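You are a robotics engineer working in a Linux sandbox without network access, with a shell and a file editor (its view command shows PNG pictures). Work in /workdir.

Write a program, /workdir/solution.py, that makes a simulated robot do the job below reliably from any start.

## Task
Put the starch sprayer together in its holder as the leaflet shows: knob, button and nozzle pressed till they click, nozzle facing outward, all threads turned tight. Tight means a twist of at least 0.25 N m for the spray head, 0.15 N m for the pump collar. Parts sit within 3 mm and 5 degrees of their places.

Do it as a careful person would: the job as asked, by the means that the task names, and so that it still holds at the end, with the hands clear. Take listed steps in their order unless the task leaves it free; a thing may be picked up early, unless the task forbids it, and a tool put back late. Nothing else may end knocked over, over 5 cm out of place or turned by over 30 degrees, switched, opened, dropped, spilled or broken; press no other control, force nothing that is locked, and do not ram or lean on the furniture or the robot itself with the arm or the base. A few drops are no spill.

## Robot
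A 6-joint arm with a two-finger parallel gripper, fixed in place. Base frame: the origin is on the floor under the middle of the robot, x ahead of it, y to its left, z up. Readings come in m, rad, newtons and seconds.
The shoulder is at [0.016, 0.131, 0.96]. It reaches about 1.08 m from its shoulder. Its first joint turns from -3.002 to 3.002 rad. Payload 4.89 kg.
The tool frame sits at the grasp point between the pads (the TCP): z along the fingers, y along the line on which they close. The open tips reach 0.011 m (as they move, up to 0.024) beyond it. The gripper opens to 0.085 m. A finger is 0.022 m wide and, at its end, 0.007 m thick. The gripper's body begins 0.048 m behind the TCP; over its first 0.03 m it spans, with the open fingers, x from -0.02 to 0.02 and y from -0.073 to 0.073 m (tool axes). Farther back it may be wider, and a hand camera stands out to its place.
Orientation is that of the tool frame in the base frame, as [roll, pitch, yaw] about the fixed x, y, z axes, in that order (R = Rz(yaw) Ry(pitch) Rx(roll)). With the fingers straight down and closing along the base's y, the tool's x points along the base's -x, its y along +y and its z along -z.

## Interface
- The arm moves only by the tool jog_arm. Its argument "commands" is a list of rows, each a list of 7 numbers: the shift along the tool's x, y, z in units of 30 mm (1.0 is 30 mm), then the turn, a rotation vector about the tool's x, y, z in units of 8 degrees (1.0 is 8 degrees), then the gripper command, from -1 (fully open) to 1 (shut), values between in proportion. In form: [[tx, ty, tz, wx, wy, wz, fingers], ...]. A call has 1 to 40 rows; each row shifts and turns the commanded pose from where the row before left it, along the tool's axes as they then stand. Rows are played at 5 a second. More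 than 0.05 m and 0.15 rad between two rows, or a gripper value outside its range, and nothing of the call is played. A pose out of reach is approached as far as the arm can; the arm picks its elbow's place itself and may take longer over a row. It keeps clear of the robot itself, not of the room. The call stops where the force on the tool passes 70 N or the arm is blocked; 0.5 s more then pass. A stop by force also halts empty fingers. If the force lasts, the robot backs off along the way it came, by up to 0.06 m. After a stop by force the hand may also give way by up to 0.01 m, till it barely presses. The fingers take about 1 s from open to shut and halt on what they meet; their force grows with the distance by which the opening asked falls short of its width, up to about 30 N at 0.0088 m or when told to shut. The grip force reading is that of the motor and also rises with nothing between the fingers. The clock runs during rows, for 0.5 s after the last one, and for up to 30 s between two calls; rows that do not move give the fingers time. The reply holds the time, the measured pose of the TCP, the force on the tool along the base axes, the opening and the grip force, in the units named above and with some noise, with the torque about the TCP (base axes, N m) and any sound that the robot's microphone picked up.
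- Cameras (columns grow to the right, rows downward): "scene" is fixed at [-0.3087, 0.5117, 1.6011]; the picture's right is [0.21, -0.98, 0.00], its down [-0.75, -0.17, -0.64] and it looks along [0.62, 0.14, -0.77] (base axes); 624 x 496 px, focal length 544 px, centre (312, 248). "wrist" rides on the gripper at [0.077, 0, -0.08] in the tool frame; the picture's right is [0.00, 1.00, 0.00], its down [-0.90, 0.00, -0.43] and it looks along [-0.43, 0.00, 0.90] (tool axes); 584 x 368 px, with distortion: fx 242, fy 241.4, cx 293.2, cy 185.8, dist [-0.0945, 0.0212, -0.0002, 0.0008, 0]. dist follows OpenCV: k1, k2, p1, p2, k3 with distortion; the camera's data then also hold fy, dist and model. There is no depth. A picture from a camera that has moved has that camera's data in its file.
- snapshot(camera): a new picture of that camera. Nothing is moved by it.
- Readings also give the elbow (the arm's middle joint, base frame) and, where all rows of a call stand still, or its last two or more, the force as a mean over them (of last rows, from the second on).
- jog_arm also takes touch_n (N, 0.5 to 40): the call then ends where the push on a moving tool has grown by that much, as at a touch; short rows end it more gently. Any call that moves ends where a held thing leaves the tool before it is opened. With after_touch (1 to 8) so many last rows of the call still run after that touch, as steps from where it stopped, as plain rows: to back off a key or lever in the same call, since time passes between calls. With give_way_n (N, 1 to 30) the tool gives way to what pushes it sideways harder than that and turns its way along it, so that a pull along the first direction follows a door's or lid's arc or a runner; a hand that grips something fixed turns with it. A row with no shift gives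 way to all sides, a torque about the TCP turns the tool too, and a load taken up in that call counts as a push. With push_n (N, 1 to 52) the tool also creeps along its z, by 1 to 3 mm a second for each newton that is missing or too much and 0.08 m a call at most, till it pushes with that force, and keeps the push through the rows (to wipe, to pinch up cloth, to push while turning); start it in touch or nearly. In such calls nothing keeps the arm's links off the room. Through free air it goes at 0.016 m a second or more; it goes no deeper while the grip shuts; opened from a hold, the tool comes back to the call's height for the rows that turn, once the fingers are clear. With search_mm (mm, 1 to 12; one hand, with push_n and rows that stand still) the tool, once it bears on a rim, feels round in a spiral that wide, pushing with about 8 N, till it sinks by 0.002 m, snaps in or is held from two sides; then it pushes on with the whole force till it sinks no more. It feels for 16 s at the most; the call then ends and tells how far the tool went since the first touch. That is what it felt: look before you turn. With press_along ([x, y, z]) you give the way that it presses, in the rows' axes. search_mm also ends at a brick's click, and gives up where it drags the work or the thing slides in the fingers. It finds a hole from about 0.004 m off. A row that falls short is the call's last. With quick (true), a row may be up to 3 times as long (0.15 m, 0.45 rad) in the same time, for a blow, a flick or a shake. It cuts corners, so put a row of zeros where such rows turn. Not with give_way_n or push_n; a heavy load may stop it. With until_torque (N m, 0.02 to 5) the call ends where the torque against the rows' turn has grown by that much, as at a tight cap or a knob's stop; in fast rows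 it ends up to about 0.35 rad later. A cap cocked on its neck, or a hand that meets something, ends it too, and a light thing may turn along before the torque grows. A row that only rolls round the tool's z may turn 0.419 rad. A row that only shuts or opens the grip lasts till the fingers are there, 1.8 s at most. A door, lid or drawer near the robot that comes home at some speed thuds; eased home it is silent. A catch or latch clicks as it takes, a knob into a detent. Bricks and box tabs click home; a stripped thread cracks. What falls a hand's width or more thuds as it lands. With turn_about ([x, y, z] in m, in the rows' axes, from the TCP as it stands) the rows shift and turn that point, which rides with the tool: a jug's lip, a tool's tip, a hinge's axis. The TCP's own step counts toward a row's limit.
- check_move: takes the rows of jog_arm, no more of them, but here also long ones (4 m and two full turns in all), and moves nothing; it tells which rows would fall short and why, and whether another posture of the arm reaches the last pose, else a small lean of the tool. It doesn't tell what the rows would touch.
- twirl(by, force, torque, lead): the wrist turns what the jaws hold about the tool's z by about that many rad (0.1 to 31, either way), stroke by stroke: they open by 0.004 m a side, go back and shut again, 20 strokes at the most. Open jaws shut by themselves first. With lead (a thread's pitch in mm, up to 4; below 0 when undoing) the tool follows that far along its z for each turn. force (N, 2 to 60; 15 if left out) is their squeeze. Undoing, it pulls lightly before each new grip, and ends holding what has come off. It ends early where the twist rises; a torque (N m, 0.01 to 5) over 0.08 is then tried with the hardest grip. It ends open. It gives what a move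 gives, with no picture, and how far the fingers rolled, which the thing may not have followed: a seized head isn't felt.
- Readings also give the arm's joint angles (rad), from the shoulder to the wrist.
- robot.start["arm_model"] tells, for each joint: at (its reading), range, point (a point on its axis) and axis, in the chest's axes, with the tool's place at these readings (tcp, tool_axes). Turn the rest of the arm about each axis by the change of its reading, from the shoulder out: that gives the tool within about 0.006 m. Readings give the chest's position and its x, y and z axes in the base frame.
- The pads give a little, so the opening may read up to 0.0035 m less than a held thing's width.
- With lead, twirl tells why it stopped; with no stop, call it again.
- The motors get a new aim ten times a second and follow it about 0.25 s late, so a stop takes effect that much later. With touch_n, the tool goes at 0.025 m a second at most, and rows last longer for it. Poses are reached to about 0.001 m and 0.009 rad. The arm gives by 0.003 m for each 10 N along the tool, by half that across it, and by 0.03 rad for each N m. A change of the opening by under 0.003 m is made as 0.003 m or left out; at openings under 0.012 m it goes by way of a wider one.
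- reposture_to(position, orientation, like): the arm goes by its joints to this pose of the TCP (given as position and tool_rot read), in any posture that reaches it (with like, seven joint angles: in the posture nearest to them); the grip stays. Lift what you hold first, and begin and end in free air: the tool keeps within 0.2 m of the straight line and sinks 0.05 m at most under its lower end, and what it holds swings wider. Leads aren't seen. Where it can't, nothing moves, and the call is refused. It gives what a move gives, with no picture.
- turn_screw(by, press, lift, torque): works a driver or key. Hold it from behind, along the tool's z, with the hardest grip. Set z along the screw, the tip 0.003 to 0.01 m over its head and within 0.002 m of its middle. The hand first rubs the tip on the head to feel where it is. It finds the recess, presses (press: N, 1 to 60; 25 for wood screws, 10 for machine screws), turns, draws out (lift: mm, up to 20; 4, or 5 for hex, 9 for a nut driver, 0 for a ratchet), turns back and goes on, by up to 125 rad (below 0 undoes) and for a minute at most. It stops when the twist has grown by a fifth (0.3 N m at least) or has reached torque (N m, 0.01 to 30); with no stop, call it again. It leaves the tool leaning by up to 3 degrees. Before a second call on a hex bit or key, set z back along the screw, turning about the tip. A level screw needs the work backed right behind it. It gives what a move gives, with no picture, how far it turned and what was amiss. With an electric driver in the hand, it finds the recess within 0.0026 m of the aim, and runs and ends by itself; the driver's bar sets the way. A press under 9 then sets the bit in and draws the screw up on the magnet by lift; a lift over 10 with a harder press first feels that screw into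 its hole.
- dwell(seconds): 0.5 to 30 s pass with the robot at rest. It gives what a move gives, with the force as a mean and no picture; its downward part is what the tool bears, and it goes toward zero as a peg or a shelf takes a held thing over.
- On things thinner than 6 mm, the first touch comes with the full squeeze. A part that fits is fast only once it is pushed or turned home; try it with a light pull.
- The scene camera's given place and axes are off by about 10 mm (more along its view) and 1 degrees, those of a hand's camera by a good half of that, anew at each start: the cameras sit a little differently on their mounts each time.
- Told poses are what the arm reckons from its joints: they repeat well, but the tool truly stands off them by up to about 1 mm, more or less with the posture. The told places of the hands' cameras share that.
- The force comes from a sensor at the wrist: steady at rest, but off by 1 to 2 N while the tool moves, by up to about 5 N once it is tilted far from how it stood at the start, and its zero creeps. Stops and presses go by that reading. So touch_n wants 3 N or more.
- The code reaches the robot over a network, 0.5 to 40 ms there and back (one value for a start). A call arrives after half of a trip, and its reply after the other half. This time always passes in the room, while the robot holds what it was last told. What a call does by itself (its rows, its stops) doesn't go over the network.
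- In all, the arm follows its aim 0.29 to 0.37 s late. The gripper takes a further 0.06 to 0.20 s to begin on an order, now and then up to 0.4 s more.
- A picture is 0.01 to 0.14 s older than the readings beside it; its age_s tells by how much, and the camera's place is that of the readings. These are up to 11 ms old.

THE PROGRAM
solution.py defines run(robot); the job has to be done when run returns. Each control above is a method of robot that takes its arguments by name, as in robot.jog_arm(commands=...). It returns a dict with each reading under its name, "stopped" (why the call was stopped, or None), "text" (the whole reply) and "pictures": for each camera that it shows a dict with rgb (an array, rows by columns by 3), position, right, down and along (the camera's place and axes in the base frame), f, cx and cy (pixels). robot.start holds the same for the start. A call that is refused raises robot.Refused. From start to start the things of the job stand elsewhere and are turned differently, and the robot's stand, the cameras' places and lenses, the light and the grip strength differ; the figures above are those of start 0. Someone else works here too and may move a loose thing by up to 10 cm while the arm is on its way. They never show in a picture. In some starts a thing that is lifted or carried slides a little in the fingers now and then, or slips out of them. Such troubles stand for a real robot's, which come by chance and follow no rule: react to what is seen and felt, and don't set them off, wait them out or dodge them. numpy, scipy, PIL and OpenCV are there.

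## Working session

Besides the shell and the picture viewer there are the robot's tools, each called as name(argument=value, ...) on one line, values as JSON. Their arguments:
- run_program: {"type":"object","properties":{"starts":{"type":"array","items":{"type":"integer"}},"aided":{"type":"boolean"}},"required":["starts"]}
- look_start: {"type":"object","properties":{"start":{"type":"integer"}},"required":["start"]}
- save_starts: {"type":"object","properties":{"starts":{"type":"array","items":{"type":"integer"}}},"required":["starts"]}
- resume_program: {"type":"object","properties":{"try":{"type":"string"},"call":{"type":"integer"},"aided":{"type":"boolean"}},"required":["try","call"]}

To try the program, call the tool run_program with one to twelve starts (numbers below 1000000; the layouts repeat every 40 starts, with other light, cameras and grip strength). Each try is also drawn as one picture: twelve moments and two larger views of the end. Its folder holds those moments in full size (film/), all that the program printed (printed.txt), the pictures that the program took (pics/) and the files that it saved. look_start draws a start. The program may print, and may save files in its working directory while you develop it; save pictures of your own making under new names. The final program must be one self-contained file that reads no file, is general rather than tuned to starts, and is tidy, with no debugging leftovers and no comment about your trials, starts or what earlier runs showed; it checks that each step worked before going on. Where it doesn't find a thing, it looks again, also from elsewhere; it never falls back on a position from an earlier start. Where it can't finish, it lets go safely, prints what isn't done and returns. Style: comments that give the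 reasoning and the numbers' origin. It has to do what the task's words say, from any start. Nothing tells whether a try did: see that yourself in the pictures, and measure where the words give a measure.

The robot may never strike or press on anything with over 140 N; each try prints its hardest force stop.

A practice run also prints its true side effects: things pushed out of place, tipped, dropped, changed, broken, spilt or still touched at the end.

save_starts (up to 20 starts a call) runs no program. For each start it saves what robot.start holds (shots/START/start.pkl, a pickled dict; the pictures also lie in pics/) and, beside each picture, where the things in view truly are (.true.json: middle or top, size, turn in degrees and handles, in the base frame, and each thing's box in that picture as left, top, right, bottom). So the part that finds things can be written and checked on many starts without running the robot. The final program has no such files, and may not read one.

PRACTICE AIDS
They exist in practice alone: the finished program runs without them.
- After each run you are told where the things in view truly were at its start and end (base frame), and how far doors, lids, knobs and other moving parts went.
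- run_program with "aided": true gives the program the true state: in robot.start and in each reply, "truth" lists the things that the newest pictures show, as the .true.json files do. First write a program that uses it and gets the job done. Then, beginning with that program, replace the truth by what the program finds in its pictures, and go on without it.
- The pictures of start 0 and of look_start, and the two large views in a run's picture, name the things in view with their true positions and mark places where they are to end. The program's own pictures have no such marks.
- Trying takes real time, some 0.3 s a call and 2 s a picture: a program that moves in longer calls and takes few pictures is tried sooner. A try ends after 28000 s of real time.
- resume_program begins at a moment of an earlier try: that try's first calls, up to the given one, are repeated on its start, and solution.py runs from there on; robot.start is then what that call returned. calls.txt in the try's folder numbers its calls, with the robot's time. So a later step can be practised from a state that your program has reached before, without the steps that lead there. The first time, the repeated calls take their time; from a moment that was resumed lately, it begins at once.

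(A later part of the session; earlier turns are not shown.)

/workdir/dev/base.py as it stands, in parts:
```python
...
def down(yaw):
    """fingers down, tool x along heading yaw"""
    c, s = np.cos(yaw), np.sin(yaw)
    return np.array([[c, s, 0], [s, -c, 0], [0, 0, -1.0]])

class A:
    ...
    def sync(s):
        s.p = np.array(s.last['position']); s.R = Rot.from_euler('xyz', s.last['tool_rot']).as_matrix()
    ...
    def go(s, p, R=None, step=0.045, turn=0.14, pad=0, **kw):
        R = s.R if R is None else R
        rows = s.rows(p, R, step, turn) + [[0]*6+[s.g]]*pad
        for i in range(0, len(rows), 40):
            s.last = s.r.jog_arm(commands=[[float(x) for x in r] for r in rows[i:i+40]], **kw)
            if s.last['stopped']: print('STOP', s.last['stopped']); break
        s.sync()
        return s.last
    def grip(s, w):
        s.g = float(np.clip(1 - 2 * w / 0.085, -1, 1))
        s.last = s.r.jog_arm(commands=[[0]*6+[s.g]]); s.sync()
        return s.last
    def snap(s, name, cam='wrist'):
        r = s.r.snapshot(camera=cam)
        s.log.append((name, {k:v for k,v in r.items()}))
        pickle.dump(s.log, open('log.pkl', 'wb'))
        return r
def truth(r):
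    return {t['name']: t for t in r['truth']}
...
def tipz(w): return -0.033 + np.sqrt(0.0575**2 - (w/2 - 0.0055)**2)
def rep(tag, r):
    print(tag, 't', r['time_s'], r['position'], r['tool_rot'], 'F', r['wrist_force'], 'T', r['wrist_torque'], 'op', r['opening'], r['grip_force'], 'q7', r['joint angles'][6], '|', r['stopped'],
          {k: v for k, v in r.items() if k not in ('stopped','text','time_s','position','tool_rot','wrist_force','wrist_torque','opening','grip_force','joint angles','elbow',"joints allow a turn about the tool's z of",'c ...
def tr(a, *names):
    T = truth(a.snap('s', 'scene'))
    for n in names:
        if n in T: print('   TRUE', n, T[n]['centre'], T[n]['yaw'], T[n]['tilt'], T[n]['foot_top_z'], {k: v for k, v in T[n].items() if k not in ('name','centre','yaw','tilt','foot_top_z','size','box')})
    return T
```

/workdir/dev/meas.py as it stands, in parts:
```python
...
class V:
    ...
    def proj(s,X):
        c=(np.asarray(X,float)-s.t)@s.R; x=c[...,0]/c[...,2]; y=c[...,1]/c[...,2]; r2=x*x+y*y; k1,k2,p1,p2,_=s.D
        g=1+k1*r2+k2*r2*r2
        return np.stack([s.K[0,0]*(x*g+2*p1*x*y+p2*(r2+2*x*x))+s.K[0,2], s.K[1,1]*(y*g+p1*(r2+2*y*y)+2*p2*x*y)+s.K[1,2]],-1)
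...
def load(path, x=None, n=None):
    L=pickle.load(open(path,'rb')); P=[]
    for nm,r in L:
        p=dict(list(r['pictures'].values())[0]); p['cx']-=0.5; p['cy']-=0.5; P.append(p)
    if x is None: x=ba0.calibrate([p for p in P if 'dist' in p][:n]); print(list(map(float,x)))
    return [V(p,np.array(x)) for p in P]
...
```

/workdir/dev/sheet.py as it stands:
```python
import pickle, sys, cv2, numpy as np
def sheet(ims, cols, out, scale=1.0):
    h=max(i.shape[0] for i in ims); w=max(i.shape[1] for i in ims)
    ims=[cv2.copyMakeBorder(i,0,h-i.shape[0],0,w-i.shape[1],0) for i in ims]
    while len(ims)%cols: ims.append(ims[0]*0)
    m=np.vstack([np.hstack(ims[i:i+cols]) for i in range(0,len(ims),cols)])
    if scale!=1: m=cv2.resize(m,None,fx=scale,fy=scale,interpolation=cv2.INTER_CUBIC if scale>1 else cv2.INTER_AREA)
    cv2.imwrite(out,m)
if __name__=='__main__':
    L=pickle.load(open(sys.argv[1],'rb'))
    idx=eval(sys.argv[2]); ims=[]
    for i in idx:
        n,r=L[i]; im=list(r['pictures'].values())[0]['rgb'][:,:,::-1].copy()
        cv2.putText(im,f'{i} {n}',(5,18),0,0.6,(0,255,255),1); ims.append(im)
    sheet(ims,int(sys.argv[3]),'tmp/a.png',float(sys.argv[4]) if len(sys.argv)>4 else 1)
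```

```bash
cd /workdir && cat > dev/e5.py <<'E'
def run(robot):
    a = A(robot)
    for k in range(8):
        r = robot.twirl(by=3.0, force=20, torque=0.35, lead=3); rep('twirl', r); print(r['text'].split('time_s')[0], '...', r['text'].split('chest axes')[1][60:]); tr(a, 'spray head', 'starch bottle')
        if r['stopped']: break
    a.last = r; a.sync(); a.snap('turned')
E
cat dev/base.py dev/e5.py > solution.py; tail -3 runs/007_start1/calls.txt
```

```text
102 101.2 s jog_arm
103 101.2 s snapshot
104 101.2 s snapshot
```

resume_program(try="runs/007_start1", call=104, aided=true)

```text
start 1: the program ran to its end; ended at 207 s after 9 calls; force stops 0; side effects: none; picture: runs/008_start1/film.png
truly, at the start (base frame, m): dip tube middle [0.22, 0.853, 0.791], turned 45.0 degrees; sealing ring middle [0.405, 0.625, 0.756], turned 0.0 degrees; pump barrel middle [0.257, 0.583, 0.785], turned -96.0 degrees; pump plunger middle [0.145, 0.83, 0.8], turned 0.0 degrees; spray head middle [0.42, 0.835, 0.765], turned 171.0 degrees; pump collar middle [0.308, 0.852, 0.749], turned 180.0 degrees; pump knob middle [0.335, 0.596, 0.75], turned -44.0 degrees; thumb button middle [0.44, 0.54, 0.749], turned -156.0 degrees; spray nozzle middle [0.182, 0.564, 0.75], turned -82.0 degrees; starch bottle middle [0.295, 0.71, 0.803], turned 0.0 degrees
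truly, at the end (base frame, m): pump barrel middle [0.257, 0.583, 0.785], turned -96.0 degrees; pump plunger middle [0.145, 0.83, 0.8], turned 0.0 degrees; spray head middle [0.3, 0.708, 0.867], turned 161.0 degrees; pump collar middle [0.308, 0.852, 0.749], turned 180.0 degrees; pump knob middle [0.335, 0.596, 0.75], turned -44.0 degrees; thumb button middle [0.44, 0.54, 0.749], turned -156.0 degrees; spray nozzle middle [0.182, 0.564, 0.75], turned -82.0 degrees; starch bottle middle [0.295, 0.71, 0.803], turned 1.0 degrees; leaflet middle [0.315, 1.029, 0.873], turned 0.0 degrees; blue plug middle [0.02, 0.776, 0.746], turned 0.0 degrees; brown plug middle [-0.046, 0.776, 0.746], turned 0.0 degrees
twirl t 125.7 [0.2943, 0.7101, 0.9043] [-3.14, 0.0, 2.011] F [0.0, -0.5, 0.4] T [0.06, 0.0, 0.01] op 0.0476 0.1 q7 2.203 | None {'mean force': [0.14, -0.09, 0.38], 'fingers rolled': 3.002, 'strokes': 3}
 ... s rolled: 3.002
strokes: 3
   TRUE spray head [0.292, 0.715, 0.873] -64.0 0 [0.848, 0.898] {}
   TRUE starch bottle [0.295, 0.71, 0.803] -1.0 0 [0.746, 0.861] {}
twirl t 150.6 [0.2938, 0.71, 0.9026] [-3.14, -0.008, 2.145] F [-0.4, 0.2, 0.8] T [-0.03, -0.05, 0.02] op 0.0476 0.1 q7 2.066 | None {'mean force': [-0.32, 0.12, 0.73], 'fingers rolled': 3.002, 'strokes': 3}
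 ... s rolled: 3.002
strokes: 3
   TRUE spray head [0.298, 0.706, 0.871] 125.0 0 [0.846, 0.896] {}
   TRUE starch bottle [0.295, 0.71, 0.803] -1.0 0 [0.746, 0.861] {}
twirl t 174.8 [0.2942, 0.7101, 0.901] [3.129, -0.005, 2.286] F [-0.5, -0.5, 0.2] T [0.08, -0.08, 0.01] op 0.0476 0.2 q7 1.927 | None {'mean force': [-0.43, -0.39, 0.36], 'fingers rolled': 3.002, 'strokes': 3}
 ... s rolled: 3.002
strokes: 3
   TRUE spray head [0.291, 0.714, 0.869] -46.0 0 [0.844, 0.894] {}
   TRUE starch bottle [0.295, 0.71, 0.803] -1.0 0 [0.746, 0.861] {}
twirl t 206.7 [0.2942, 0.7098, 0.9001] [3.136, 0.002, 2.47] F [0.0, -0.6, 0.4] T [0.1, 0.0, 0.01] op 0.0472 0.0 q7 1.745 | the twist at the wrist rose to the torque asked for {'mean force': [-0.13, -0.41, 0.54], 'fingers rolled': 2.793, 'strokes': 4}
 ... s rolled: 2.793
strokes: 4
stopped: the twist at the wrist rose to the torque asked for
   TRUE spray head [0.3, 0.708, 0.867] 161.0 0 [0.842, 0.892] {}
   TRUE starch bottle [0.295, 0.71, 0.803] 1.0 0 [0.746, 0.861] {}
```

```bash
cd /workdir && cat > tmp/m4.py <<'E'
import sys; sys.path.insert(0,'dev')
from meas import *
W=load('runs/006_start1/log.pkl',n=12)
b=np.array([0.295,0.71,0.74]); up=np.array([0,0.5,0.866])
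W2=load('runs/004_start36/log.pkl',n=9); b2=np.array([0.245,0.61,0.74])
def pl(v,b,x,s,half,px):
    g=np.linspace(-half,half,px); X=b+[x,0.204,0]+up*s+g[None,:,None]*np.array([1,0,0])-g[:,None,None]*up
    uv=v.proj(X).astype(np.float32); return cv2.remap(np.ascontiguousarray(v.rgb[:,:,::-1]),uv[...,0],uv[...,1],cv2.INTER_LANCZOS4)
sheet([pl(W2[7],b2,0.1,0.06,0.1,800),pl(W2[6],b2,-0.07,0.13,0.12,800)],2,'tmp/a.png')
E
python3 tmp/m4.py
cat > dev/e6.py <<'E'
def run(robot):
    a = A(robot); a.g = 1 - 2 * 0.02 / 0.085
    b = np.array([0.2948, 0.710, 0.74]); R0 = down(np.radians(-100))
    a.go(a.p, R0); z = 0.74 + 0.033 + tipz(0.032)
    a.go([b[0], b[1], 0.95], R0, step=0.02); a.go([b[0], b[1], z + 0.125], R0, step=0.01, pad=2)
    rep('ins', a.go([b[0], b[1], z + 0.09], R0, step=0.002, touch_n=4)); tr(a, 'spray head', 'starch bottle')
    r = robot.twirl(by=11.5, force=20, torque=0.35, lead=4); rep('twirl', r); tr(a, 'spray head', 'starch bottle')
    a.last = r; a.sync(); a.g = 1 - 2 * 0.0476 / 0.085
    a.go(a.p, down(np.radians(-100))); a.grip(0.02)
    for k in range(24):
        r = robot.jog_arm(commands=[[0, 0, 0.003, 0, 0, 0.5, a.g]] * 2 + [[0]*6+[a.g]]*2); T = truth(robot.snapshot(camera='scene'))
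        print(r['position'], r['joint angles'][6], r['wrist_torque'], r['mean force'], T['spray head']['yaw'], T['spray head']['foot_top_z'], T['starch bottle']['yaw'], r['stopped'])
        if abs(r['wrist_torque'][2]) > 0.8 or r['stopped']: break
E
cat dev/base.py dev/e6.py > solution.py; cat runs/007_start1/calls.txt | sed -n 82,104p | tr '\n' ';'
```

```text
n 2749 med 0.19 x [ 1.63 -4.37  5.75 -0.33 -3.54 -3.87] sd [0.29 0.33 0.34 0.12 0.15 0.17]
[0.0016341116190997105, -0.004367111194363922, 0.005745992719464123, -0.00033478116740184746, -0.0035371256365264343, -0.003874677514331123]
n 5970 med 0.303 x [-3.6   0.64 -3.53 24.09  3.28  6.45] sd [0.81 0.36 0.11 5.01 1.15 0.5 ]
[-0.0035991351164554215, 0.000641446863242569, -0.003527904301870913, 0.024088048095571687, 0.0032805120621534098, 0.006453601559212281]
82 80.7 s snapshot;83 80.7 s snapshot;84 81.5 s jog_arm;85 84.7 s jog_arm;86 86.0 s jog_arm;87 86.0 s snapshot;88 88.2 s jog_arm;89 89.6 s jog_arm;90 89.6 s snapshot;91 91.7 s jog_arm;92 91.7 s snapshot;93 91.7 s snapshot;94 94.3 s jog_arm;95 95.9 s jog_arm;96 95.9 s snapshot;97 98.3 s jog_arm;98 98.3 s snapshot;99 98.3 s snapshot;100 99.8 s jog_arm;101 99.8 s snapshot;102 101.2 s jog_arm;103 101.2 s snapshot;104 101.2 s snapshot;
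```

View /workdir/tmp/a.png

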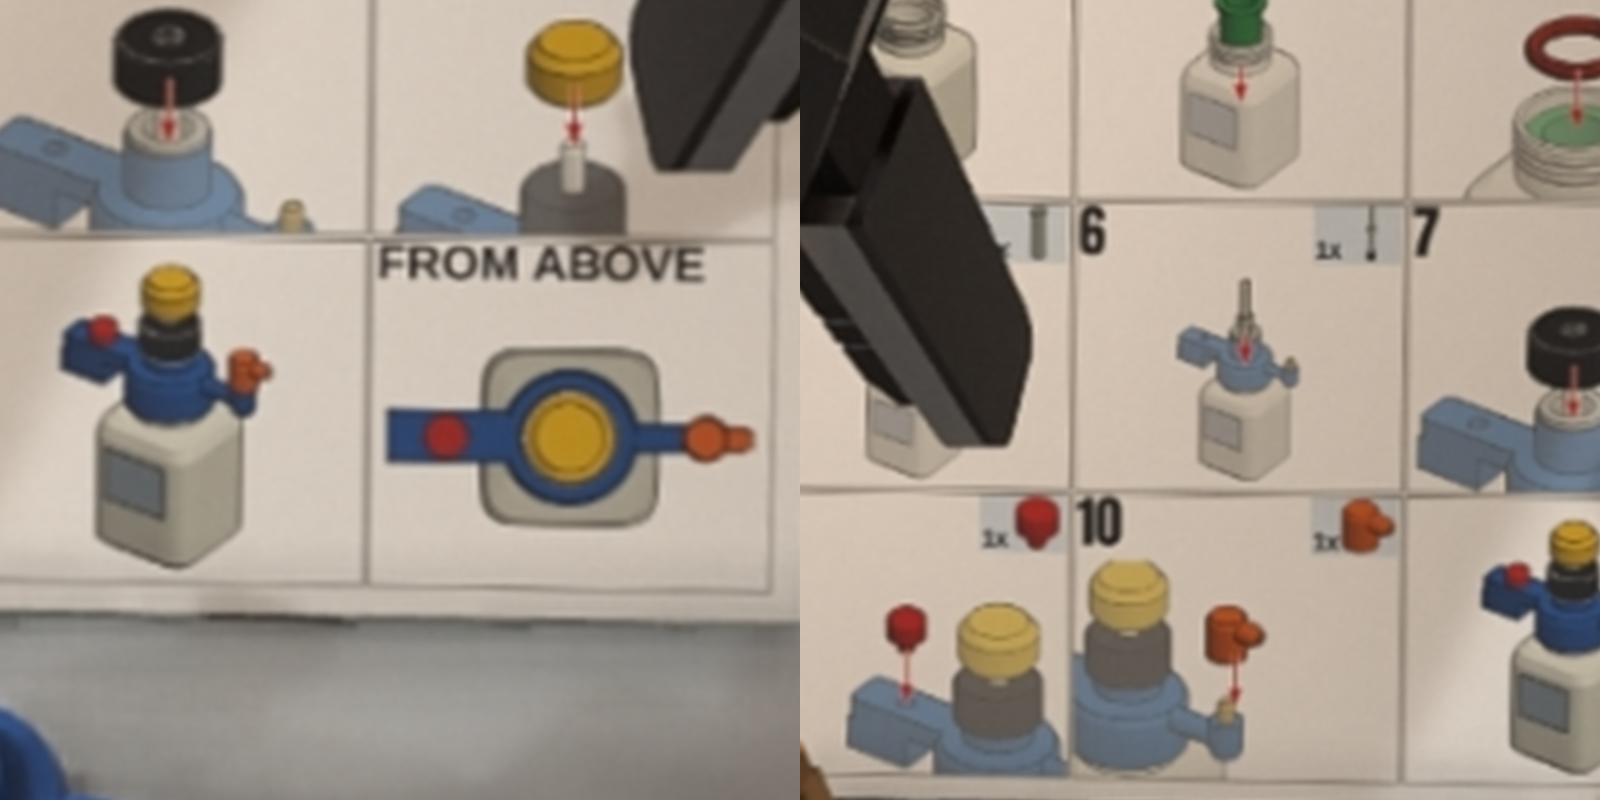

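resume_program(try="runs/007_start1", call=92, aided=true)

```text
start 1: the program ran to its end; ended at 142 s after 57 calls; force stops 0; side effects: sp seal is still touched; picture: runs/009_start1/film.png
truly, at the start (base frame, m): dip tube middle [0.22, 0.853, 0.791], turned 45.0 degrees; sealing ring middle [0.405, 0.625, 0.756], turned 0.0 degrees; pump barrel middle [0.257, 0.583, 0.785], turned -96.0 degrees; pump plunger middle [0.145, 0.83, 0.8], turned 0.0 degrees; spray head middle [0.42, 0.835, 0.765], turned 171.0 degrees; pump collar middle [0.308, 0.852, 0.749], turned 180.0 degrees; pump knob middle [0.335, 0.596, 0.75], turned -44.0 degrees; thumb button middle [0.44, 0.54, 0.749], turned -156.0 degrees; spray nozzle middle [0.182, 0.564, 0.75], turned -82.0 degrees; starch bottle middle [0.295, 0.71, 0.803], turned 0.0 degrees
truly, at the end (base frame, m): dip tube middle [0.295, 0.71, 0.803], turned 30.0 degrees; sealing ring middle [0.296, 0.71, 0.857], turned -16.0 degrees; pump barrel middle [0.257, 0.583, 0.785], turned -96.0 degrees; pump plunger middle [0.145, 0.83, 0.8], turned 0.0 degrees; spray head middle [0.411, 0.823, 0.765], turned 177.0 degrees; pump collar middle [0.308, 0.852, 0.749], turned 180.0 degrees; pump knob middle [0.335, 0.596, 0.75], turned -44.0 degrees; thumb button middle [0.44, 0.54, 0.749], turned -156.0 degrees; spray nozzle middle [0.182, 0.564, 0.75], turned -82.0 degrees; starch bottle middle [0.295, 0.71, 0.803], turned 0.0 degrees; blue plug middle [0.02, 0.776, 0.746], turned 0.0 degrees; leaflet middle [0.315, 1.029, 0.873], turned 0.0 degrees; brown plug middle [-0.046, 0.776, 0.746], turned 0.0 degrees; brown lead middle [-0.08, 0.703, 0.743]
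 0.0, 'strokes': 0}
   TRUE spray head [0.411, 0.823, 0.765] 177.0 0 [0.74, 0.79] {}
   TRUE starch bottle [0.295, 0.71, 0.803] 0.0 0 [0.746, 0.861] {}
[0.2945, 0.71, 0.8875] -0.182 [0.05, 0.02, 0.01] [0.01, -0.22, 0.68] 177.0 [0.74, 0.79] 0.0 None
[0.2948, 0.7102, 0.8864] -0.042 [0.02, 0.01, 0.01] [-0.11, -0.2, 0.8] 177.0 [0.74, 0.79] 0.0 None
[0.2948, 0.7102, 0.8865] 0.093 [0.05, 0.05, 0.01] [0.36, -0.49, 0.47] 177.0 [0.74, 0.79] 0.0 None
[0.2947, 0.7102, 0.8865] 0.239 [0.03, 0.0, 0.01] [-0.15, -0.28, 0.67] 177.0 [0.74, 0.79] 0.0 None
[0.2947, 0.7102, 0.8865] 0.375 [0.04, 0.03, 0.02] [0.06, -0.43, 0.83] 177.0 [0.74, 0.79] 0.0 None
[0.2945, 0.71, 0.8858] 0.518 [0.08, 0.05, 0.02] [-0.02, -0.45, 0.53] 177.0 [0.74, 0.79] 0.0 None
[0.2945, 0.71, 0.8859] 0.656 [0.02, 0.02, 0.0] [-0.08, -0.17, 0.61] 177.0 [0.74, 0.79] 0.0 None
[0.2953, 0.7105, 0.8858] 0.792 [0.04, -0.04, 0.01] [-0.19, -0.27, 0.55] 177.0 [0.74, 0.79] 0.0 None
[0.2952, 0.7105, 0.8858] 0.935 [0.04, 0.04, 0.02] [0.21, -0.43, 0.72] 177.0 [0.74, 0.79] 0.0 None
[0.2952, 0.7105, 0.8859] 1.073 [0.09, 0.04, 0.01] [0.3, -0.47, 0.33] 177.0 [0.74, 0.79] 0.0 None
[0.2953, 0.7104, 0.8851] 1.213 [0.06, 0.05, 0.02] [0.26, -0.27, 0.48] 177.0 [0.74, 0.79] 0.0 None
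[0.2952, 0.7104, 0.8852] 1.349 [0.02, -0.03, 0.0] [-0.07, -0.15, 0.29] 177.0 [0.74, 0.79] 0.0 None
[0.2952, 0.7104, 0.8852] 1.491 [0.02, -0.01, 0.01] [-0.2, -0.09, 0.63] 177.0 [0.74, 0.79] 0.0 None
[0.2952, 0.7104, 0.8846] 1.627 [0.01, -0.05, 0.01] [-0.13, -0.41, 0.99] 177.0 [0.74, 0.79] 0.0 None
[0.2952, 0.7104, 0.8846] 1.77 [0.01, 0.0, 0.02] [-0.11, -0.22, 0.43] 177.0 [0.74, 0.79] 0.0 None
[0.2951, 0.7104, 0.8847] 1.911 [0.05, -0.01, 0.0] [-0.17, -0.34, 0.55] 177.0 [0.74, 0.79] 0.0 None
[0.2953, 0.7104, 0.8846] 2.049 [0.02, 0.0, 0.02] [0.39, -0.39, 3.09] 177.0 [0.74, 0.79] 0.0 None
[0.2954, 0.7102, 0.8845] 2.19 [0.02, 0.0, 0.03] [0.16, -0.56, 3.07] 177.0 [0.74, 0.79] 0.0 None
[0.2951, 0.7098, 0.8845] 2.332 [0.01, 0.08, 0.02] [0.04, -0.54, 3.5] 177.0 [0.74, 0.79] 0.0 None
[0.295, 0.7098, 0.8845] 2.47 [0.08, -0.02, 0.03] [0.08, -0.51, 3.52] 177.0 [0.74, 0.79] 0.0 None
[0.2949, 0.7097, 0.8845] 2.606 [0.02, -0.02, 0.02] [-0.19, -0.22, 3.48] 177.0 [0.74, 0.79] 0.0 None
[0.2954, 0.71, 0.8845] 2.745 [0.03, -0.04, 0.02] [-0.21, -0.44, 3.55] 177.0 [0.74, 0.79] 0.0 None
[0.2955, 0.71, 0.8845] 2.885 [0.01, 0.06, 0.05] [0.13, -0.63, 5.65] 177.0 [0.74, 0.79] 0.0 None
[0.2956, 0.7099, 0.8845] 3.028 [0.06, 0.06, 0.05] [0.21, -0.64, 5.67] 177.0 [0.74, 0.79] 0.0 None
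```

```bash
cd /workdir && head -8 runs/009_start1/printed.txt | cut -c1-420; sed -n 92,98p runs/009_start1/calls.txt
```

```text
ins t 102.6 [0.295, 0.7103, 0.8879] [-3.14, -0.005, -1.745] F [-0.3, -0.1, 0.8] T [0.01, -0.04, 0.02] op 0.0195 0.0 q7 -0.325 | None {}
   TRUE spray head [0.411, 0.823, 0.765] 177.0 0 [0.74, 0.79] {}
   TRUE starch bottle [0.295, 0.71, 0.803] 0.0 0 [0.746, 0.861] {}
twirl t 105.0 [0.295, 0.7104, 0.888] [-3.14, -0.005, -1.745] F [-0.4, 0.0, 1.0] T [-0.01, -0.05, 0.01] op 0.0 25.8 q7 -0.325 | the jaws are shut, and hold nothing {'mean force': [-0.26, 0.03, 0.86], 'fingers rolled': 0.0, 'strokes': 0}
   TRUE spray head [0.411, 0.823, 0.765] 177.0 0 [0.74, 0.79] {}
   TRUE starch bottle [0.295, 0.71, 0.803] 0.0 0 [0.746, 0.861] {}
[0.2945, 0.71, 0.8875] -0.182 [0.05, 0.02, 0.01] [0.01, -0.22, 0.68] 177.0 [0.74, 0.79] 0.0 None
[0.2948, 0.7102, 0.8864] -0.042 [0.02, 0.01, 0.01] [-0.11, -0.2, 0.8] 177.0 [0.74, 0.79] 0.0 None
92 91.0 s snapshot
93 94.1 s jog_arm
94 96.7 s jog_arm
95 98.3 s jog_arm
96 102.6 s jog_arm
97 102.6 s snapshot
98 105.0 s twirl
```

```bash
cd /workdir
sed -i 's/    a.go(a.p, R0); z =/    print(a.last["opening"]); a.go([b[0], b[1], 0.95], R0); z =/' dev/e6.py; cat dev/base.py dev/e6.py > solution.py
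```

```text
(no output)
```

resume_program(try="runs/007_start1", call=94, aided=true)

```text
start 1: the program ran to its end; ended at 143 s after 57 calls; force stops 0; side effects: sp seal is still touched; picture: runs/010_start1/film.png
truly, at the start (base frame, m): dip tube middle [0.22, 0.853, 0.791], turned 45.0 degrees; sealing ring middle [0.405, 0.625, 0.756], turned 0.0 degrees; pump barrel middle [0.257, 0.583, 0.785], turned -96.0 degrees; pump plunger middle [0.145, 0.83, 0.8], turned 0.0 degrees; spray head middle [0.42, 0.835, 0.765], turned 171.0 degrees; pump collar middle [0.308, 0.852, 0.749], turned 180.0 degrees; pump knob middle [0.335, 0.596, 0.75], turned -44.0 degrees; thumb button middle [0.44, 0.54, 0.749], turned -156.0 degrees; spray nozzle middle [0.182, 0.564, 0.75], turned -82.0 degrees; starch bottle middle [0.295, 0.71, 0.803], turned 0.0 degrees
truly, at the end (base frame, m): dip tube middle [0.295, 0.71, 0.803], turned 29.0 degrees; sealing ring middle [0.295, 0.711, 0.857], turned -17.0 degrees; pump barrel middle [0.257, 0.583, 0.785], turned -96.0 degrees; pump plunger middle [0.145, 0.83, 0.8], turned 0.0 degrees; spray head middle [0.411, 0.823, 0.765], turned 177.0 degrees; pump collar middle [0.308, 0.852, 0.749], turned 180.0 degrees; pump knob middle [0.335, 0.596, 0.75], turned -44.0 degrees; thumb button middle [0.44, 0.54, 0.749], turned -156.0 degrees; spray nozzle middle [0.182, 0.564, 0.75], turned -82.0 degrees; starch bottle middle [0.295, 0.71, 0.803], turned -1.0 degrees; blue plug middle [0.02, 0.776, 0.746], turned 0.0 degrees; leaflet middle [0.315, 1.029, 0.873], turned 0.0 degrees; brown plug middle [-0.046, 0.776, 0.746], turned 0.0 degrees; brown lead middle [-0.08, 0.703, 0.743]
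E spray head [0.411, 0.823, 0.765] 177.0 0 [0.74, 0.79] {}
   TRUE starch bottle [0.295, 0.71, 0.803] 0.0 0 [0.746, 0.861] {}
[0.2946, 0.7096, 0.8865] -0.187 [-0.02, -0.04, 0.02] [-0.27, -0.11, 0.67] 177.0 [0.74, 0.79] 0.0 None
[0.2946, 0.7096, 0.8865] -0.049 [0.04, -0.05, 0.02] [-0.34, -0.4, 0.91] 177.0 [0.74, 0.79] 0.0 None
[0.2946, 0.7096, 0.8865] 0.096 [0.05, 0.02, 0.02] [0.14, -0.46, 0.88] 177.0 [0.74, 0.79] 0.0 None
[0.2945, 0.7096, 0.8866] 0.236 [0.05, 0.03, 0.01] [0.06, -0.43, 0.99] 177.0 [0.74, 0.79] 0.0 None
[0.2948, 0.7096, 0.8858] 0.37 [-0.02, 0.02, 0.02] [0.14, -0.04, 0.57] 177.0 [0.74, 0.79] 0.0 None
[0.2948, 0.7096, 0.8859] 0.513 [0.03, -0.01, 0.01] [-0.04, -0.38, 1.01] 177.0 [0.74, 0.79] 0.0 None
[0.2947, 0.7096, 0.8859] 0.651 [0.07, -0.05, 0.0] [-0.22, -0.25, 0.87] 177.0 [0.74, 0.79] 0.0 None
[0.2945, 0.7096, 0.8849] 0.796 [-0.02, 0.0, 0.02] [-0.1, -0.09, 0.77] 177.0 [0.74, 0.79] 0.0 None
[0.2945, 0.7096, 0.8849] 0.929 [-0.03, 0.01, 0.01] [-0.07, -0.07, 0.56] 177.0 [0.74, 0.79] 0.0 None
[0.2944, 0.7096, 0.885] 1.073 [0.01, -0.04, 0.01] [-0.13, -0.02, 0.8] 177.0 [0.74, 0.79] 0.0 None
[0.2944, 0.7096, 0.885] 1.21 [0.06, -0.01, 0.01] [0.01, -0.39, 0.76] 177.0 [0.74, 0.79] 0.0 None
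[0.2944, 0.7095, 0.8845] 1.351 [0.01, -0.01, 0.01] [0.04, -0.03, 1.05] 177.0 [0.74, 0.79] 0.0 None
[0.2944, 0.7095, 0.8846] 1.494 [0.04, 0.02, 0.0] [-0.08, -0.22, 0.76] 177.0 [0.74, 0.79] 0.0 None
[0.2945, 0.7094, 0.8847] 1.627 [-0.02, -0.01, 0.0] [-0.27, 0.26, 0.65] 177.0 [0.74, 0.79] 0.0 None
[0.2948, 0.7095, 0.8846] 1.766 [-0.02, -0.02, 0.02] [0.39, -0.22, 2.97] 177.0 [0.74, 0.79] 0.0 None
[0.2948, 0.7091, 0.8845] 1.911 [-0.05, 0.05, 0.03] [0.32, -0.29, 3.53] 177.0 [0.74, 0.79] 0.0 None
[0.2944, 0.7093, 0.8845] 2.053 [0.03, -0.02, 0.02] [0.43, -1.13, 3.57] 177.0 [0.74, 0.79] -1.0 None
[0.2945, 0.7097, 0.8845] 2.187 [0.03, 0.0, 0.02] [-0.91, -0.23, 3.32] 177.0 [0.74, 0.79] -1.0 None
[0.2945, 0.7093, 0.8845] 2.332 [0.07, -0.01, 0.02] [0.56, -0.87, 3.71] 177.0 [0.74, 0.79] -1.0 None
[0.2943, 0.7092, 0.8845] 2.468 [0.07, 0.0, 0.01] [-0.03, -0.34, 3.7] 177.0 [0.74, 0.79] -1.0 None
[0.2948, 0.7094, 0.8845] 2.611 [-0.02, 0.02, 0.03] [0.08, -0.1, 5.55] 177.0 [0.74, 0.79] -1.0 None
[0.2948, 0.7092, 0.8845] 2.744 [0.04, 0.02, 0.06] [0.11, -0.56, 6.0] 177.0 [0.74, 0.79] -1.0 None
[0.2948, 0.7092, 0.8845] 2.887 [0.01, 0.01, 0.06] [0.08, -0.57, 6.17] 177.0 [0.74, 0.79] -1.0 None
[0.2948, 0.7091, 0.8845] 3.028 [0.03, 0.0, 0.06] [0.04, -0.54, 6.29] 177.0 [0.74, 0.79] -1.0 None
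```

```bash
cd /workdir && paste <(sed -n 78,96p runs/007_start1/calls.txt) <(sed -n 78,96p runs/009_start1/calls.txt) <(sed -n 78,96p runs/010_start1/calls.txt); head -3 runs/010_start1/printed.txt | cut -c1-300; ls runs/009_start1/film runs/009_start1/pics | head -40
```

```text
78 78.4 s jog_arm	78 78.4 s jog_arm	78 78.4 s jog_arm
79 79.6 s jog_arm	79 79.6 s jog_arm	79 79.6 s jog_arm
80 79.6 s snapshot	80 79.6 s snapshot	80 79.6 s snapshot
81 80.7 s jog_arm	81 80.7 s jog_arm	81 80.7 s jog_arm
82 80.7 s snapshot	82 80.7 s snapshot	82 80.7 s snapshot
83 80.7 s snapshot	83 80.7 s snapshot	83 80.7 s snapshot
84 81.5 s jog_arm	84 81.5 s jog_arm	84 81.5 s jog_arm
85 84.7 s jog_arm	85 84.7 s jog_arm	85 84.7 s jog_arm
86 86.0 s jog_arm	86 86.0 s jog_arm	86 86.0 s jog_arm
87 86.0 s snapshot	87 86.0 s snapshot	87 86.0 s snapshot
88 88.2 s jog_arm	88 88.2 s jog_arm	88 88.2 s jog_arm
89 89.6 s jog_arm	89 89.6 s jog_arm	89 89.6 s jog_arm
90 89.6 s snapshot	90 89.6 s snapshot	90 89.6 s snapshot
91 91.7 s jog_arm	91 91.0 s jog_arm	91 91.7 s jog_arm
92 91.7 s snapshot	92 91.0 s snapshot	92 91.0 s snapshot
93 91.7 s snapshot	93 94.1 s jog_arm	93 91.1 s snapshot
94 94.3 s jog_arm	94 96.7 s jog_arm	94 93.5 s jog_arm
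95 95.9 s jog_arm	95 98.3 s jog_arm	95 96.5 s jog_arm
96 95.9 s snapshot	96 102.6 s jog_arm	96 97.3 s jog_arm
0.0195
ins t 103.2 [0.295, 0.7099, 0.8867] [-3.142, -0.009, -1.745] F [-0.3, 0.0, 0.6] T [0.0, -0.03, 0.03] op 0.0195 0.0 q7 -0.325 | None {}
   TRUE spray head [0.411, 0.823, 0.765] 177.0 0 [0.74, 0.79] {}
runs/009_start1/film:
00_81s.png
01_97s.png
02_105s.png
03_111s.png
04_115s.png
05_119s.png
06_123s.png
07_128s.png
08_132s.png
09_135s.png
10_139s.png
11_142s.png

runs/009_start1/pics:
110_wrist.json
110_wrist.png
117_scene.json
117_scene.png
119_scene.json
119_scene.png
123_scene.json
123_scene.png
125_scene.json
125_scene.png
127_scene.json
127_scene.png
129_scene.json
129_scene.png
131_scene.json
131_scene.png
133_scene.json
133_scene.png
135_scene.json
135_scene.png
137_scene.json
137_scene.png
139_scene.json
139_scene.png
141_scene.json
```

```bash
cd /workdir && cat >> dev/base.py <<'E'
def rep(tag, r):
    print(tag, r['position'], 'yaw %.1f' % np.degrees(r['tool_rot'][2]), 'F', r.get('mean force', r['wrist_force']), 'Tz', r['wrist_torque'][2], 'op', r['opening'], r['grip_force'], '|', (r['stopped'] or '')[:90],
          {k: v for k, v in r.items() if not k.startswith('stopped') and k not in ('mean force','text','time_s','position','tool_rot','wrist_force','wrist_torque','opening','grip_force','joint angles','elbow',"joints allow a turn about the tool's z of",'chest position','chest axes','truth','pictures','arm_model')} or '')
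def pick(a, c, yaw, ztip, w, close, zup=0.98, op=0.018):
    R = down(yaw); a.go([a.p[0], a.p[1], max(a.p[2], 0.96)]); a.go([c[0], c[1], 0.96], R); a.grip(w + op)
    z = 0.74 + ztip + tipz(w); a.go([c[0], c[1], z + 0.04], R); a.go([c[0], c[1], z], R, step=0.01, pad=2); rep('grip', a.grip(close))
    a.go([c[0], c[1], zup], R, step=0.02); a.snap('held'); return z
E
cat > dev/e7.py <<'E'
def run(robot):
    a = A(robot); T = truth(robot.start); b = np.array([0.2948, 0.710, 0.74]); Y = -np.pi/2; R0 = down(Y)
    for n, zt, cl in [('dip tube', 0.097, 0.034), ('sealing ring', 0.014, 0.035)]:
        z = pick(a, T[n]['centre'], Y, zt, 0.04, cl, 1.0)
        a.go([b[0], b[1], 1.0], R0, step=0.02); a.go([b[0], b[1], 0.892], R0, step=0.01, pad=2); a.go([b[0], b[1], 0.878], R0, step=0.001, touch_n=4)
        a.go(a.p + [0, 0, 0.001]); a.grip(0.055); tr(a, n)
    h = T['spray head']; hy = np.radians(h['yaw']); c = np.array(h['centre']) + 0.0055 * np.array([np.cos(hy), np.sin(hy), 0])
    z = pick(a, c, hy, 0.033, 0.032, 0.02)
    R0 = down(np.radians(-100)); a.go([b[0], b[1], 0.96], R0, step=0.02); a.go([b[0], b[1], z + 0.125], R0, step=0.01, pad=2)
    rep('ins', a.go([b[0], b[1], z + 0.09], R0, step=0.002, touch_n=4)); tr(a, 'spray head')
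    if a.last['opening'] < 0.03: return
    r = robot.twirl(by=11.5, force=20, torque=0.35, lead=4); rep('twirl', r); tr(a, 'spray head')
    a.last = r; a.sync(); a.g = 1 - 2 * 0.0476 / 0.085
    a.go(a.p, down(np.radians(-100))); a.grip(0.02)
    for k in range(24):
        r = robot.jog_arm(commands=[[0, 0, 0.0015, 0, 0, 0.5, a.g]] * 2 + [[0]*6+[a.g]]*2); T = truth(robot.snapshot(camera='scene'))
        print(r['position'][2], r['joint angles'][6], r['wrist_torque'][2], r['mean force'][2], T['spray head']['yaw'], T['spray head']['foot_top_z'], T['starch bottle']['yaw'], r['stopped'])
        if abs(r['wrist_torque'][2]) > 0.6 or r['stopped']: break
    a.last = r; a.sync(); rep('open', a.grip(0.05)); tr(a, 'spray head', 'starch bottle'); a.go(a.p + [0, 0, 0.05]); a.snap('head')
E
cat dev/base.py dev/e7.py > solution.py
```

```text
(no output)
```

run_program(starts=[41], aided=true)

```text
start 41: the program ran to its end; ended at 135 s after 68 calls; force stops 0; side effects: none; picture: runs/011_start41/film.png
truly, at the start (base frame, m): dip tube middle [0.22, 0.853, 0.791], turned 45.0 degrees; sealing ring middle [0.405, 0.625, 0.756], turned 0.0 degrees; pump barrel middle [0.257, 0.583, 0.785], turned -96.0 degrees; pump plunger middle [0.145, 0.83, 0.8], turned 0.0 degrees; spray head middle [0.42, 0.835, 0.765], turned 171.0 degrees; pump collar middle [0.308, 0.852, 0.749], turned 180.0 degrees; pump knob middle [0.335, 0.596, 0.75], turned -44.0 degrees; thumb button middle [0.44, 0.54, 0.749], turned -156.0 degrees; spray nozzle middle [0.182, 0.564, 0.75], turned -82.0 degrees
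truly, at the end (base frame, m): dip tube middle [0.294, 0.711, 0.803], turned 27.0 degrees; sealing ring middle [0.404, 0.625, 0.756], turned 0.0 degrees; pump barrel middle [0.257, 0.583, 0.785], turned -96.0 degrees; pump plunger middle [0.145, 0.83, 0.8], turned 0.0 degrees; spray head middle [0.296, 0.715, 0.867], turned -101.0 degrees; pump collar middle [0.308, 0.852, 0.749], turned 180.0 degrees; pump knob middle [0.335, 0.596, 0.75], turned -44.0 degrees; thumb button middle [0.44, 0.54, 0.749], turned -156.0 degrees; spray nozzle middle [0.182, 0.564, 0.75], turned -82.0 degrees; starch bottle middle [0.295, 0.71, 0.803], turned -2.0 degrees; leaflet middle [0.315, 1.029, 0.873], turned 0.0 degrees; blue plug middle [0.02, 0.776, 0.746], turned 0.0 degrees; brown plug middle [-0.046, 0.776, 0.746], turned 0.0 degrees; brown lead middle [-0.08, 0.703, 0.743]
grip [0.2191, 0.852, 0.8601] yaw -90.0 F [0.34, -0.8, 1.39] Tz 0.0 op 0.0385 22.0 |  
STOP stopped in row 8: the force on the tool changed by as much as was asked; the commanded pose now lies on the row's line, as far along as the tool got
   TRUE dip tube [0.295, 0.712, 0.803] 30.0 0 [0.752, 0.854] {}
grip [0.4052, 0.6248, 0.7778] yaw -90.0 F [0.29, -0.4, 0.66] Tz 0.0 op 0.0352 0.8 |  
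STOP stopped in row 12: the force on the tool changed by as much as was asked; the commanded pose now lies on the row's line, as far along as the tool got
   TRUE sealing ring [0.404, 0.625, 0.756] 0.0 0 [0.753, 0.759] {}
grip [0.4143, 0.8361, 0.7963] yaw 170.8 F [0.47, -0.35, 0.31] Tz 0.01 op 0.0317 43.9 |  
STOP stopped in row 10: the force on the tool changed by as much as was asked; the commanded pose now lies on the row's line, as far along as the tool got
ins [0.2951, 0.71, 0.9065] yaw -100.0 F [0.2, -0.1, 0.5] Tz 0.0 op 0.0317 43.5 | stopped in row 10: the force on the tool changed by as much as was asked; the commanded po 
   TRUE spray head [0.296, 0.716, 0.876] -100.0 0 [0.85, 0.901] {}
twirl [0.296, 0.7101, 0.8999] yaw 141.1 F [-0.02, -0.21, 0.03] Tz 0.01 op 0.0475 0.1 |  {'fingers rolled': 11.502, 'strokes': 5}
   TRUE spray head [0.291, 0.713, 0.868] -38.0 0 [0.843, 0.893] {}
0.8995 -0.188 0.03 0.41 -46.0 [0.843, 0.893] -2.0 None
0.8994 -0.045 0.03 0.57 -55.0 [0.843, 0.893] -2.0 None
0.8993 0.093 0.02 0.11 -63.0 [0.843, 0.893] -2.0 None
0.8993 0.23 0.02 0.76 -70.0 [0.843, 0.893] -2.0 None
0.8993 0.367 0.11 0.34 -78.0 [0.843, 0.893] -2.0 None
0.8993 0.504 0.2 0.7 -86.0 [0.843, 0.893] -2.0 None
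0.8993 0.641 0.31 0.38 -94.0 [0.843, 0.893] -2.0 None
0.8993 0.773 0.46 0.13 -101.0 [0.843, 0.893] -2.0 None
0.8996 0.927 0.18 0.37 -101.0 [0.843, 0.893] -2.0 None
0.8998 1.045 0.8 0.04 -102.0 [0.843, 0.893] -2.0 None
open [0.2956, 0.7105, 0.8997] yaw -180.0 F [0.03, -0.2, -0.23] Tz -0.01 op 0.0495 0.1 |  
   TRUE spray head [0.296, 0.715, 0.867] -101.0 0 [0.842, 0.892] {}
   TRUE starch bottle [0.295, 0.71, 0.803] -2.0 0 [0.746, 0.861] {}
```

```bash
cd /workdir
cat > dev/e8.py <<'E'
def run(robot):
    a = A(robot); a.g = 1 - 2 * 0.05 / 0.085; T = tr(a); b = np.array([0.2952, 0.7103, 0.74]); Y = -np.pi/2; R0 = down(Y)
    z = pick(a, T['pump barrel']['centre'], Y, 0.085, 0.03, 0.022, 1.02)
    a.go([b[0], b[1], 1.02], R0, step=0.02); a.go([b[0], b[1], z + 0.158], R0, step=0.01, pad=2); a.snap('over')
    rep('ins', a.go([b[0], b[1], z + 0.05], R0, step=0.004, touch_n=4)); a.snap('in'); tr(a, 'pump barrel')
    if a.p[2] > z + 0.1:
        r = robot.jog_arm(commands=[[0]*6+[a.g]]*3, push_n=6, search_mm=3); rep('search', r); a.last = r; a.sync(); tr(a, 'pump barrel')
        rep('ins', a.go([a.p[0], a.p[1], z + 0.05], R0, step=0.004, touch_n=4))
    a.go(a.p + [0, 0, 0.001]); a.grip(0.045); tr(a, 'pump barrel'); a.go(a.p + [0, 0, 0.04]); a.snap('barrel')
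    z = pick(a, T['pump plunger']['centre'], Y, 0.102, 0.008, 0.0, 1.04)
    tr(a, 'pump plunger')
    a.go([b[0], b[1], 1.04], R0, step=0.02); a.go([b[0], b[1], z + 0.158], R0, step=0.01, pad=2); a.snap('over')
    rep('ins', a.go([b[0], b[1], z + 0.05], R0, step=0.004, touch_n=4)); a.snap('in'); tr(a, 'pump plunger')
    if a.p[2] > z + 0.1:
        r = robot.jog_arm(commands=[[0]*6+[a.g]]*3, push_n=6, search_mm=3); rep('search', r); a.last = r; a.sync(); tr(a, 'pump plunger')
        rep('ins', a.go([a.p[0], a.p[1], z + 0.05], R0, step=0.004, touch_n=4))
    a.go(a.p + [0, 0, 0.001]); a.grip(0.03); tr(a, 'pump plunger', 'pump barrel'); a.go(a.p + [0, 0, 0.04]); a.snap('plunger')
    z = pick(a, T['pump collar']['centre'], Y, 0.005, 0.04, 0.03, 1.0)
    a.go([b[0], b[1], 1.0], R0, step=0.02); a.go([b[0], b[1], z + 0.185], R0, step=0.01, pad=2); a.snap('over')
    rep('ins', a.go([b[0], b[1], z + 0.12], R0, step=0.002, touch_n=4)); a.snap('in'); tr(a, 'pump collar', 'pump plunger')
E
cat dev/base.py dev/e8.py > solution.py
```

```text
(no output)
```

resume_program(try="runs/011_start41", call=68, aided=true)

```text
start 41: the program ran to its end; ended at 204 s after 54 calls; force stops 0; side effects: none; picture: runs/012_start41/film.png
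truly, at the start (base frame, m): dip tube middle [0.22, 0.853, 0.791], turned 45.0 degrees; sealing ring middle [0.405, 0.625, 0.756], turned 0.0 degrees; pump barrel middle [0.257, 0.583, 0.785], turned -96.0 degrees; pump plunger middle [0.145, 0.83, 0.8], turned 0.0 degrees; spray head middle [0.42, 0.835, 0.765], turned 171.0 degrees; pump collar middle [0.308, 0.852, 0.749], turned 180.0 degrees; pump knob middle [0.335, 0.596, 0.75], turned -44.0 degrees; thumb button middle [0.44, 0.54, 0.749], turned -156.0 degrees; spray nozzle middle [0.182, 0.564, 0.75], turned -82.0 degrees
truly, at the end (base frame, m): sealing ring middle [0.404, 0.625, 0.756], turned 0.0 degrees; pump barrel middle [0.294, 0.71, 0.85], turned -96.0 degrees; pump plunger middle [0.295, 0.71, 0.864], turned 0.0 degrees; spray head middle [0.296, 0.715, 0.867], turned -101.0 degrees; pump collar middle [0.308, 0.853, 0.749], turned 179.0 degrees; pump knob middle [0.335, 0.596, 0.75], turned -44.0 degrees; thumb button middle [0.44, 0.54, 0.749], turned -156.0 degrees; spray nozzle middle [0.182, 0.564, 0.75], turned -82.0 degrees; starch bottle middle [0.295, 0.71, 0.803], turned -1.0 degrees; leaflet middle [0.315, 1.029, 0.873], turned 0.0 degrees; blue plug middle [0.02, 0.776, 0.746], turned 0.0 degrees; brown plug middle [-0.046, 0.776, 0.746], turned 0.0 degrees; brown lead middle [-0.08, 0.703, 0.743]; brown plug middle [-0.114, 0.776, 0.746], turned 0.0 degrees
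grip [0.2573, 0.5829, 0.8487] yaw -90.1 F [0.09, -0.42, 0.71] Tz 0.01 op 0.0293 34.6 |  
STOP stopped in row 26: the force on the tool changed by as much as was asked; the commanded pose now lies on the row's line, as far along as the tool got
ins [0.2946, 0.7103, 0.9163] yaw -90.0 F [-0.1, 0.1, 1.6] Tz 0.0 op 0.0293 34.2 | stopped in row 26: the force on the tool changed by as much as was asked; the commanded po 
   TRUE pump barrel [0.294, 0.71, 0.853] -96.0 0 [0.807, 0.899] {}
   TRUE pump barrel [0.295, 0.71, 0.85] -96.0 0 [0.804, 0.895] {}
grip [0.144, 0.8297, 0.8666] yaw -90.1 F [0.41, 0.06, 0.39] Tz 0.0 op 0.0088 44.1 |  
   TRUE pump plunger [0.146, 0.83, 0.974] 0.0 1 [0.919, 1.028] {}
STOP stopped in row 26: the force on the tool changed by as much as was asked; the commanded pose now lies on the row's line, as far along as the tool got
ins [0.2951, 0.7095, 0.931] yaw -90.1 F [0.3, -0.5, 1.4] Tz 0.0 op 0.0088 44.1 | stopped in row 26: the force on the tool changed by as much as was asked; the commanded po 
   TRUE pump plunger [0.295, 0.71, 0.864] 0.0 0 [0.81, 0.918] {}
   TRUE pump plunger [0.295, 0.711, 0.864] 0.0 0 [0.81, 0.918] {}
   TRUE pump barrel [0.295, 0.71, 0.85] -96.0 0 [0.804, 0.895] {}
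grip [0.3084, 0.8523, 0.7827] yaw -89.8 F [-1.39, 1.38, 24.5] Tz -0.07 op 0.0308 1.7 |  
STOP stopped in row 20: the force on the tool changed by as much as was asked; the commanded pose now lies on the row's line, as far along as the tool got
ins [0.2947, 0.7105, 0.9175] yaw -90.1 F [0.5, 0.0, 0.5] Tz 0.01 op 0.0304 0.0 | stopped in row 20: the force on the tool changed by as much as was asked; the commanded po 
   TRUE pump collar [0.308, 0.853, 0.749] 179.0 0 [0.74, 0.759] {}
   TRUE pump plunger [0.295, 0.71, 0.864] 0.0 0 [0.81, 0.918] {}
```

```bash
cd /workdir && cat > dev/e9.py <<'E'
def run(robot):
    a = A(robot); a.g = 1 - 2 * 0.03 / 0.085; T = tr(a); b = np.array([0.2950, 0.7102, 0.74]); Y = -np.pi/2; R0 = down(Y)
    z = pick(a, T['pump collar']['centre'], 0, 0.005, 0.04, 0.03, 1.0)
    a.go([b[0], b[1], 1.0], R0, step=0.02); a.go([b[0], b[1], z + 0.185], R0, step=0.01, pad=2); a.snap('over')
    rep('ins', a.go([b[0], b[1], z + 0.12], R0, step=0.002, touch_n=4)); a.snap('in'); tr(a, 'pump collar')
    r = robot.twirl(by=6.0, force=20, torque=0.2, lead=3); rep('twirl', r); tr(a, 'pump collar', 'spray head')
    for k in range(5):
        if r['stopped']: break
        r = robot.twirl(by=3.0, force=20, torque=0.2, lead=3); rep('twirl', r); tr(a, 'pump collar', 'spray head')
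    a.last = r; a.sync(); a.g = 1 - 2 * 0.056 / 0.085; a.go(a.p + [0, 0, 0.06]); a.go(a.p, R0); a.snap('collar')
    z = pick(a, T['pump knob']['centre'], Y, 0.006, 0.036, 0.026, 1.0)
    a.go([b[0], b[1], 1.0], R0, step=0.02); a.go([b[0], b[1], z + 0.182], R0, step=0.01, pad=2); a.snap('over')
    rep('ins', a.go([b[0], b[1], z + 0.15], R0, step=0.001, touch_n=4)); tr(a, 'pump knob', 'pump plunger')
    for k in range(14):
        r = robot.jog_arm(commands=[[0, 0, 1/30, 0, 0, 0, a.g]] + [[0]*6+[a.g]]*2); rep('press', r); tr(a, 'pump knob')
        if r['mean force'][2] > 40: break
    a.last = r; a.sync()
E
cat dev/base.py dev/e9.py > solution.py; tail -1 runs/012_start41/calls.txt
```

```text
122 204.4 s snapshot
```

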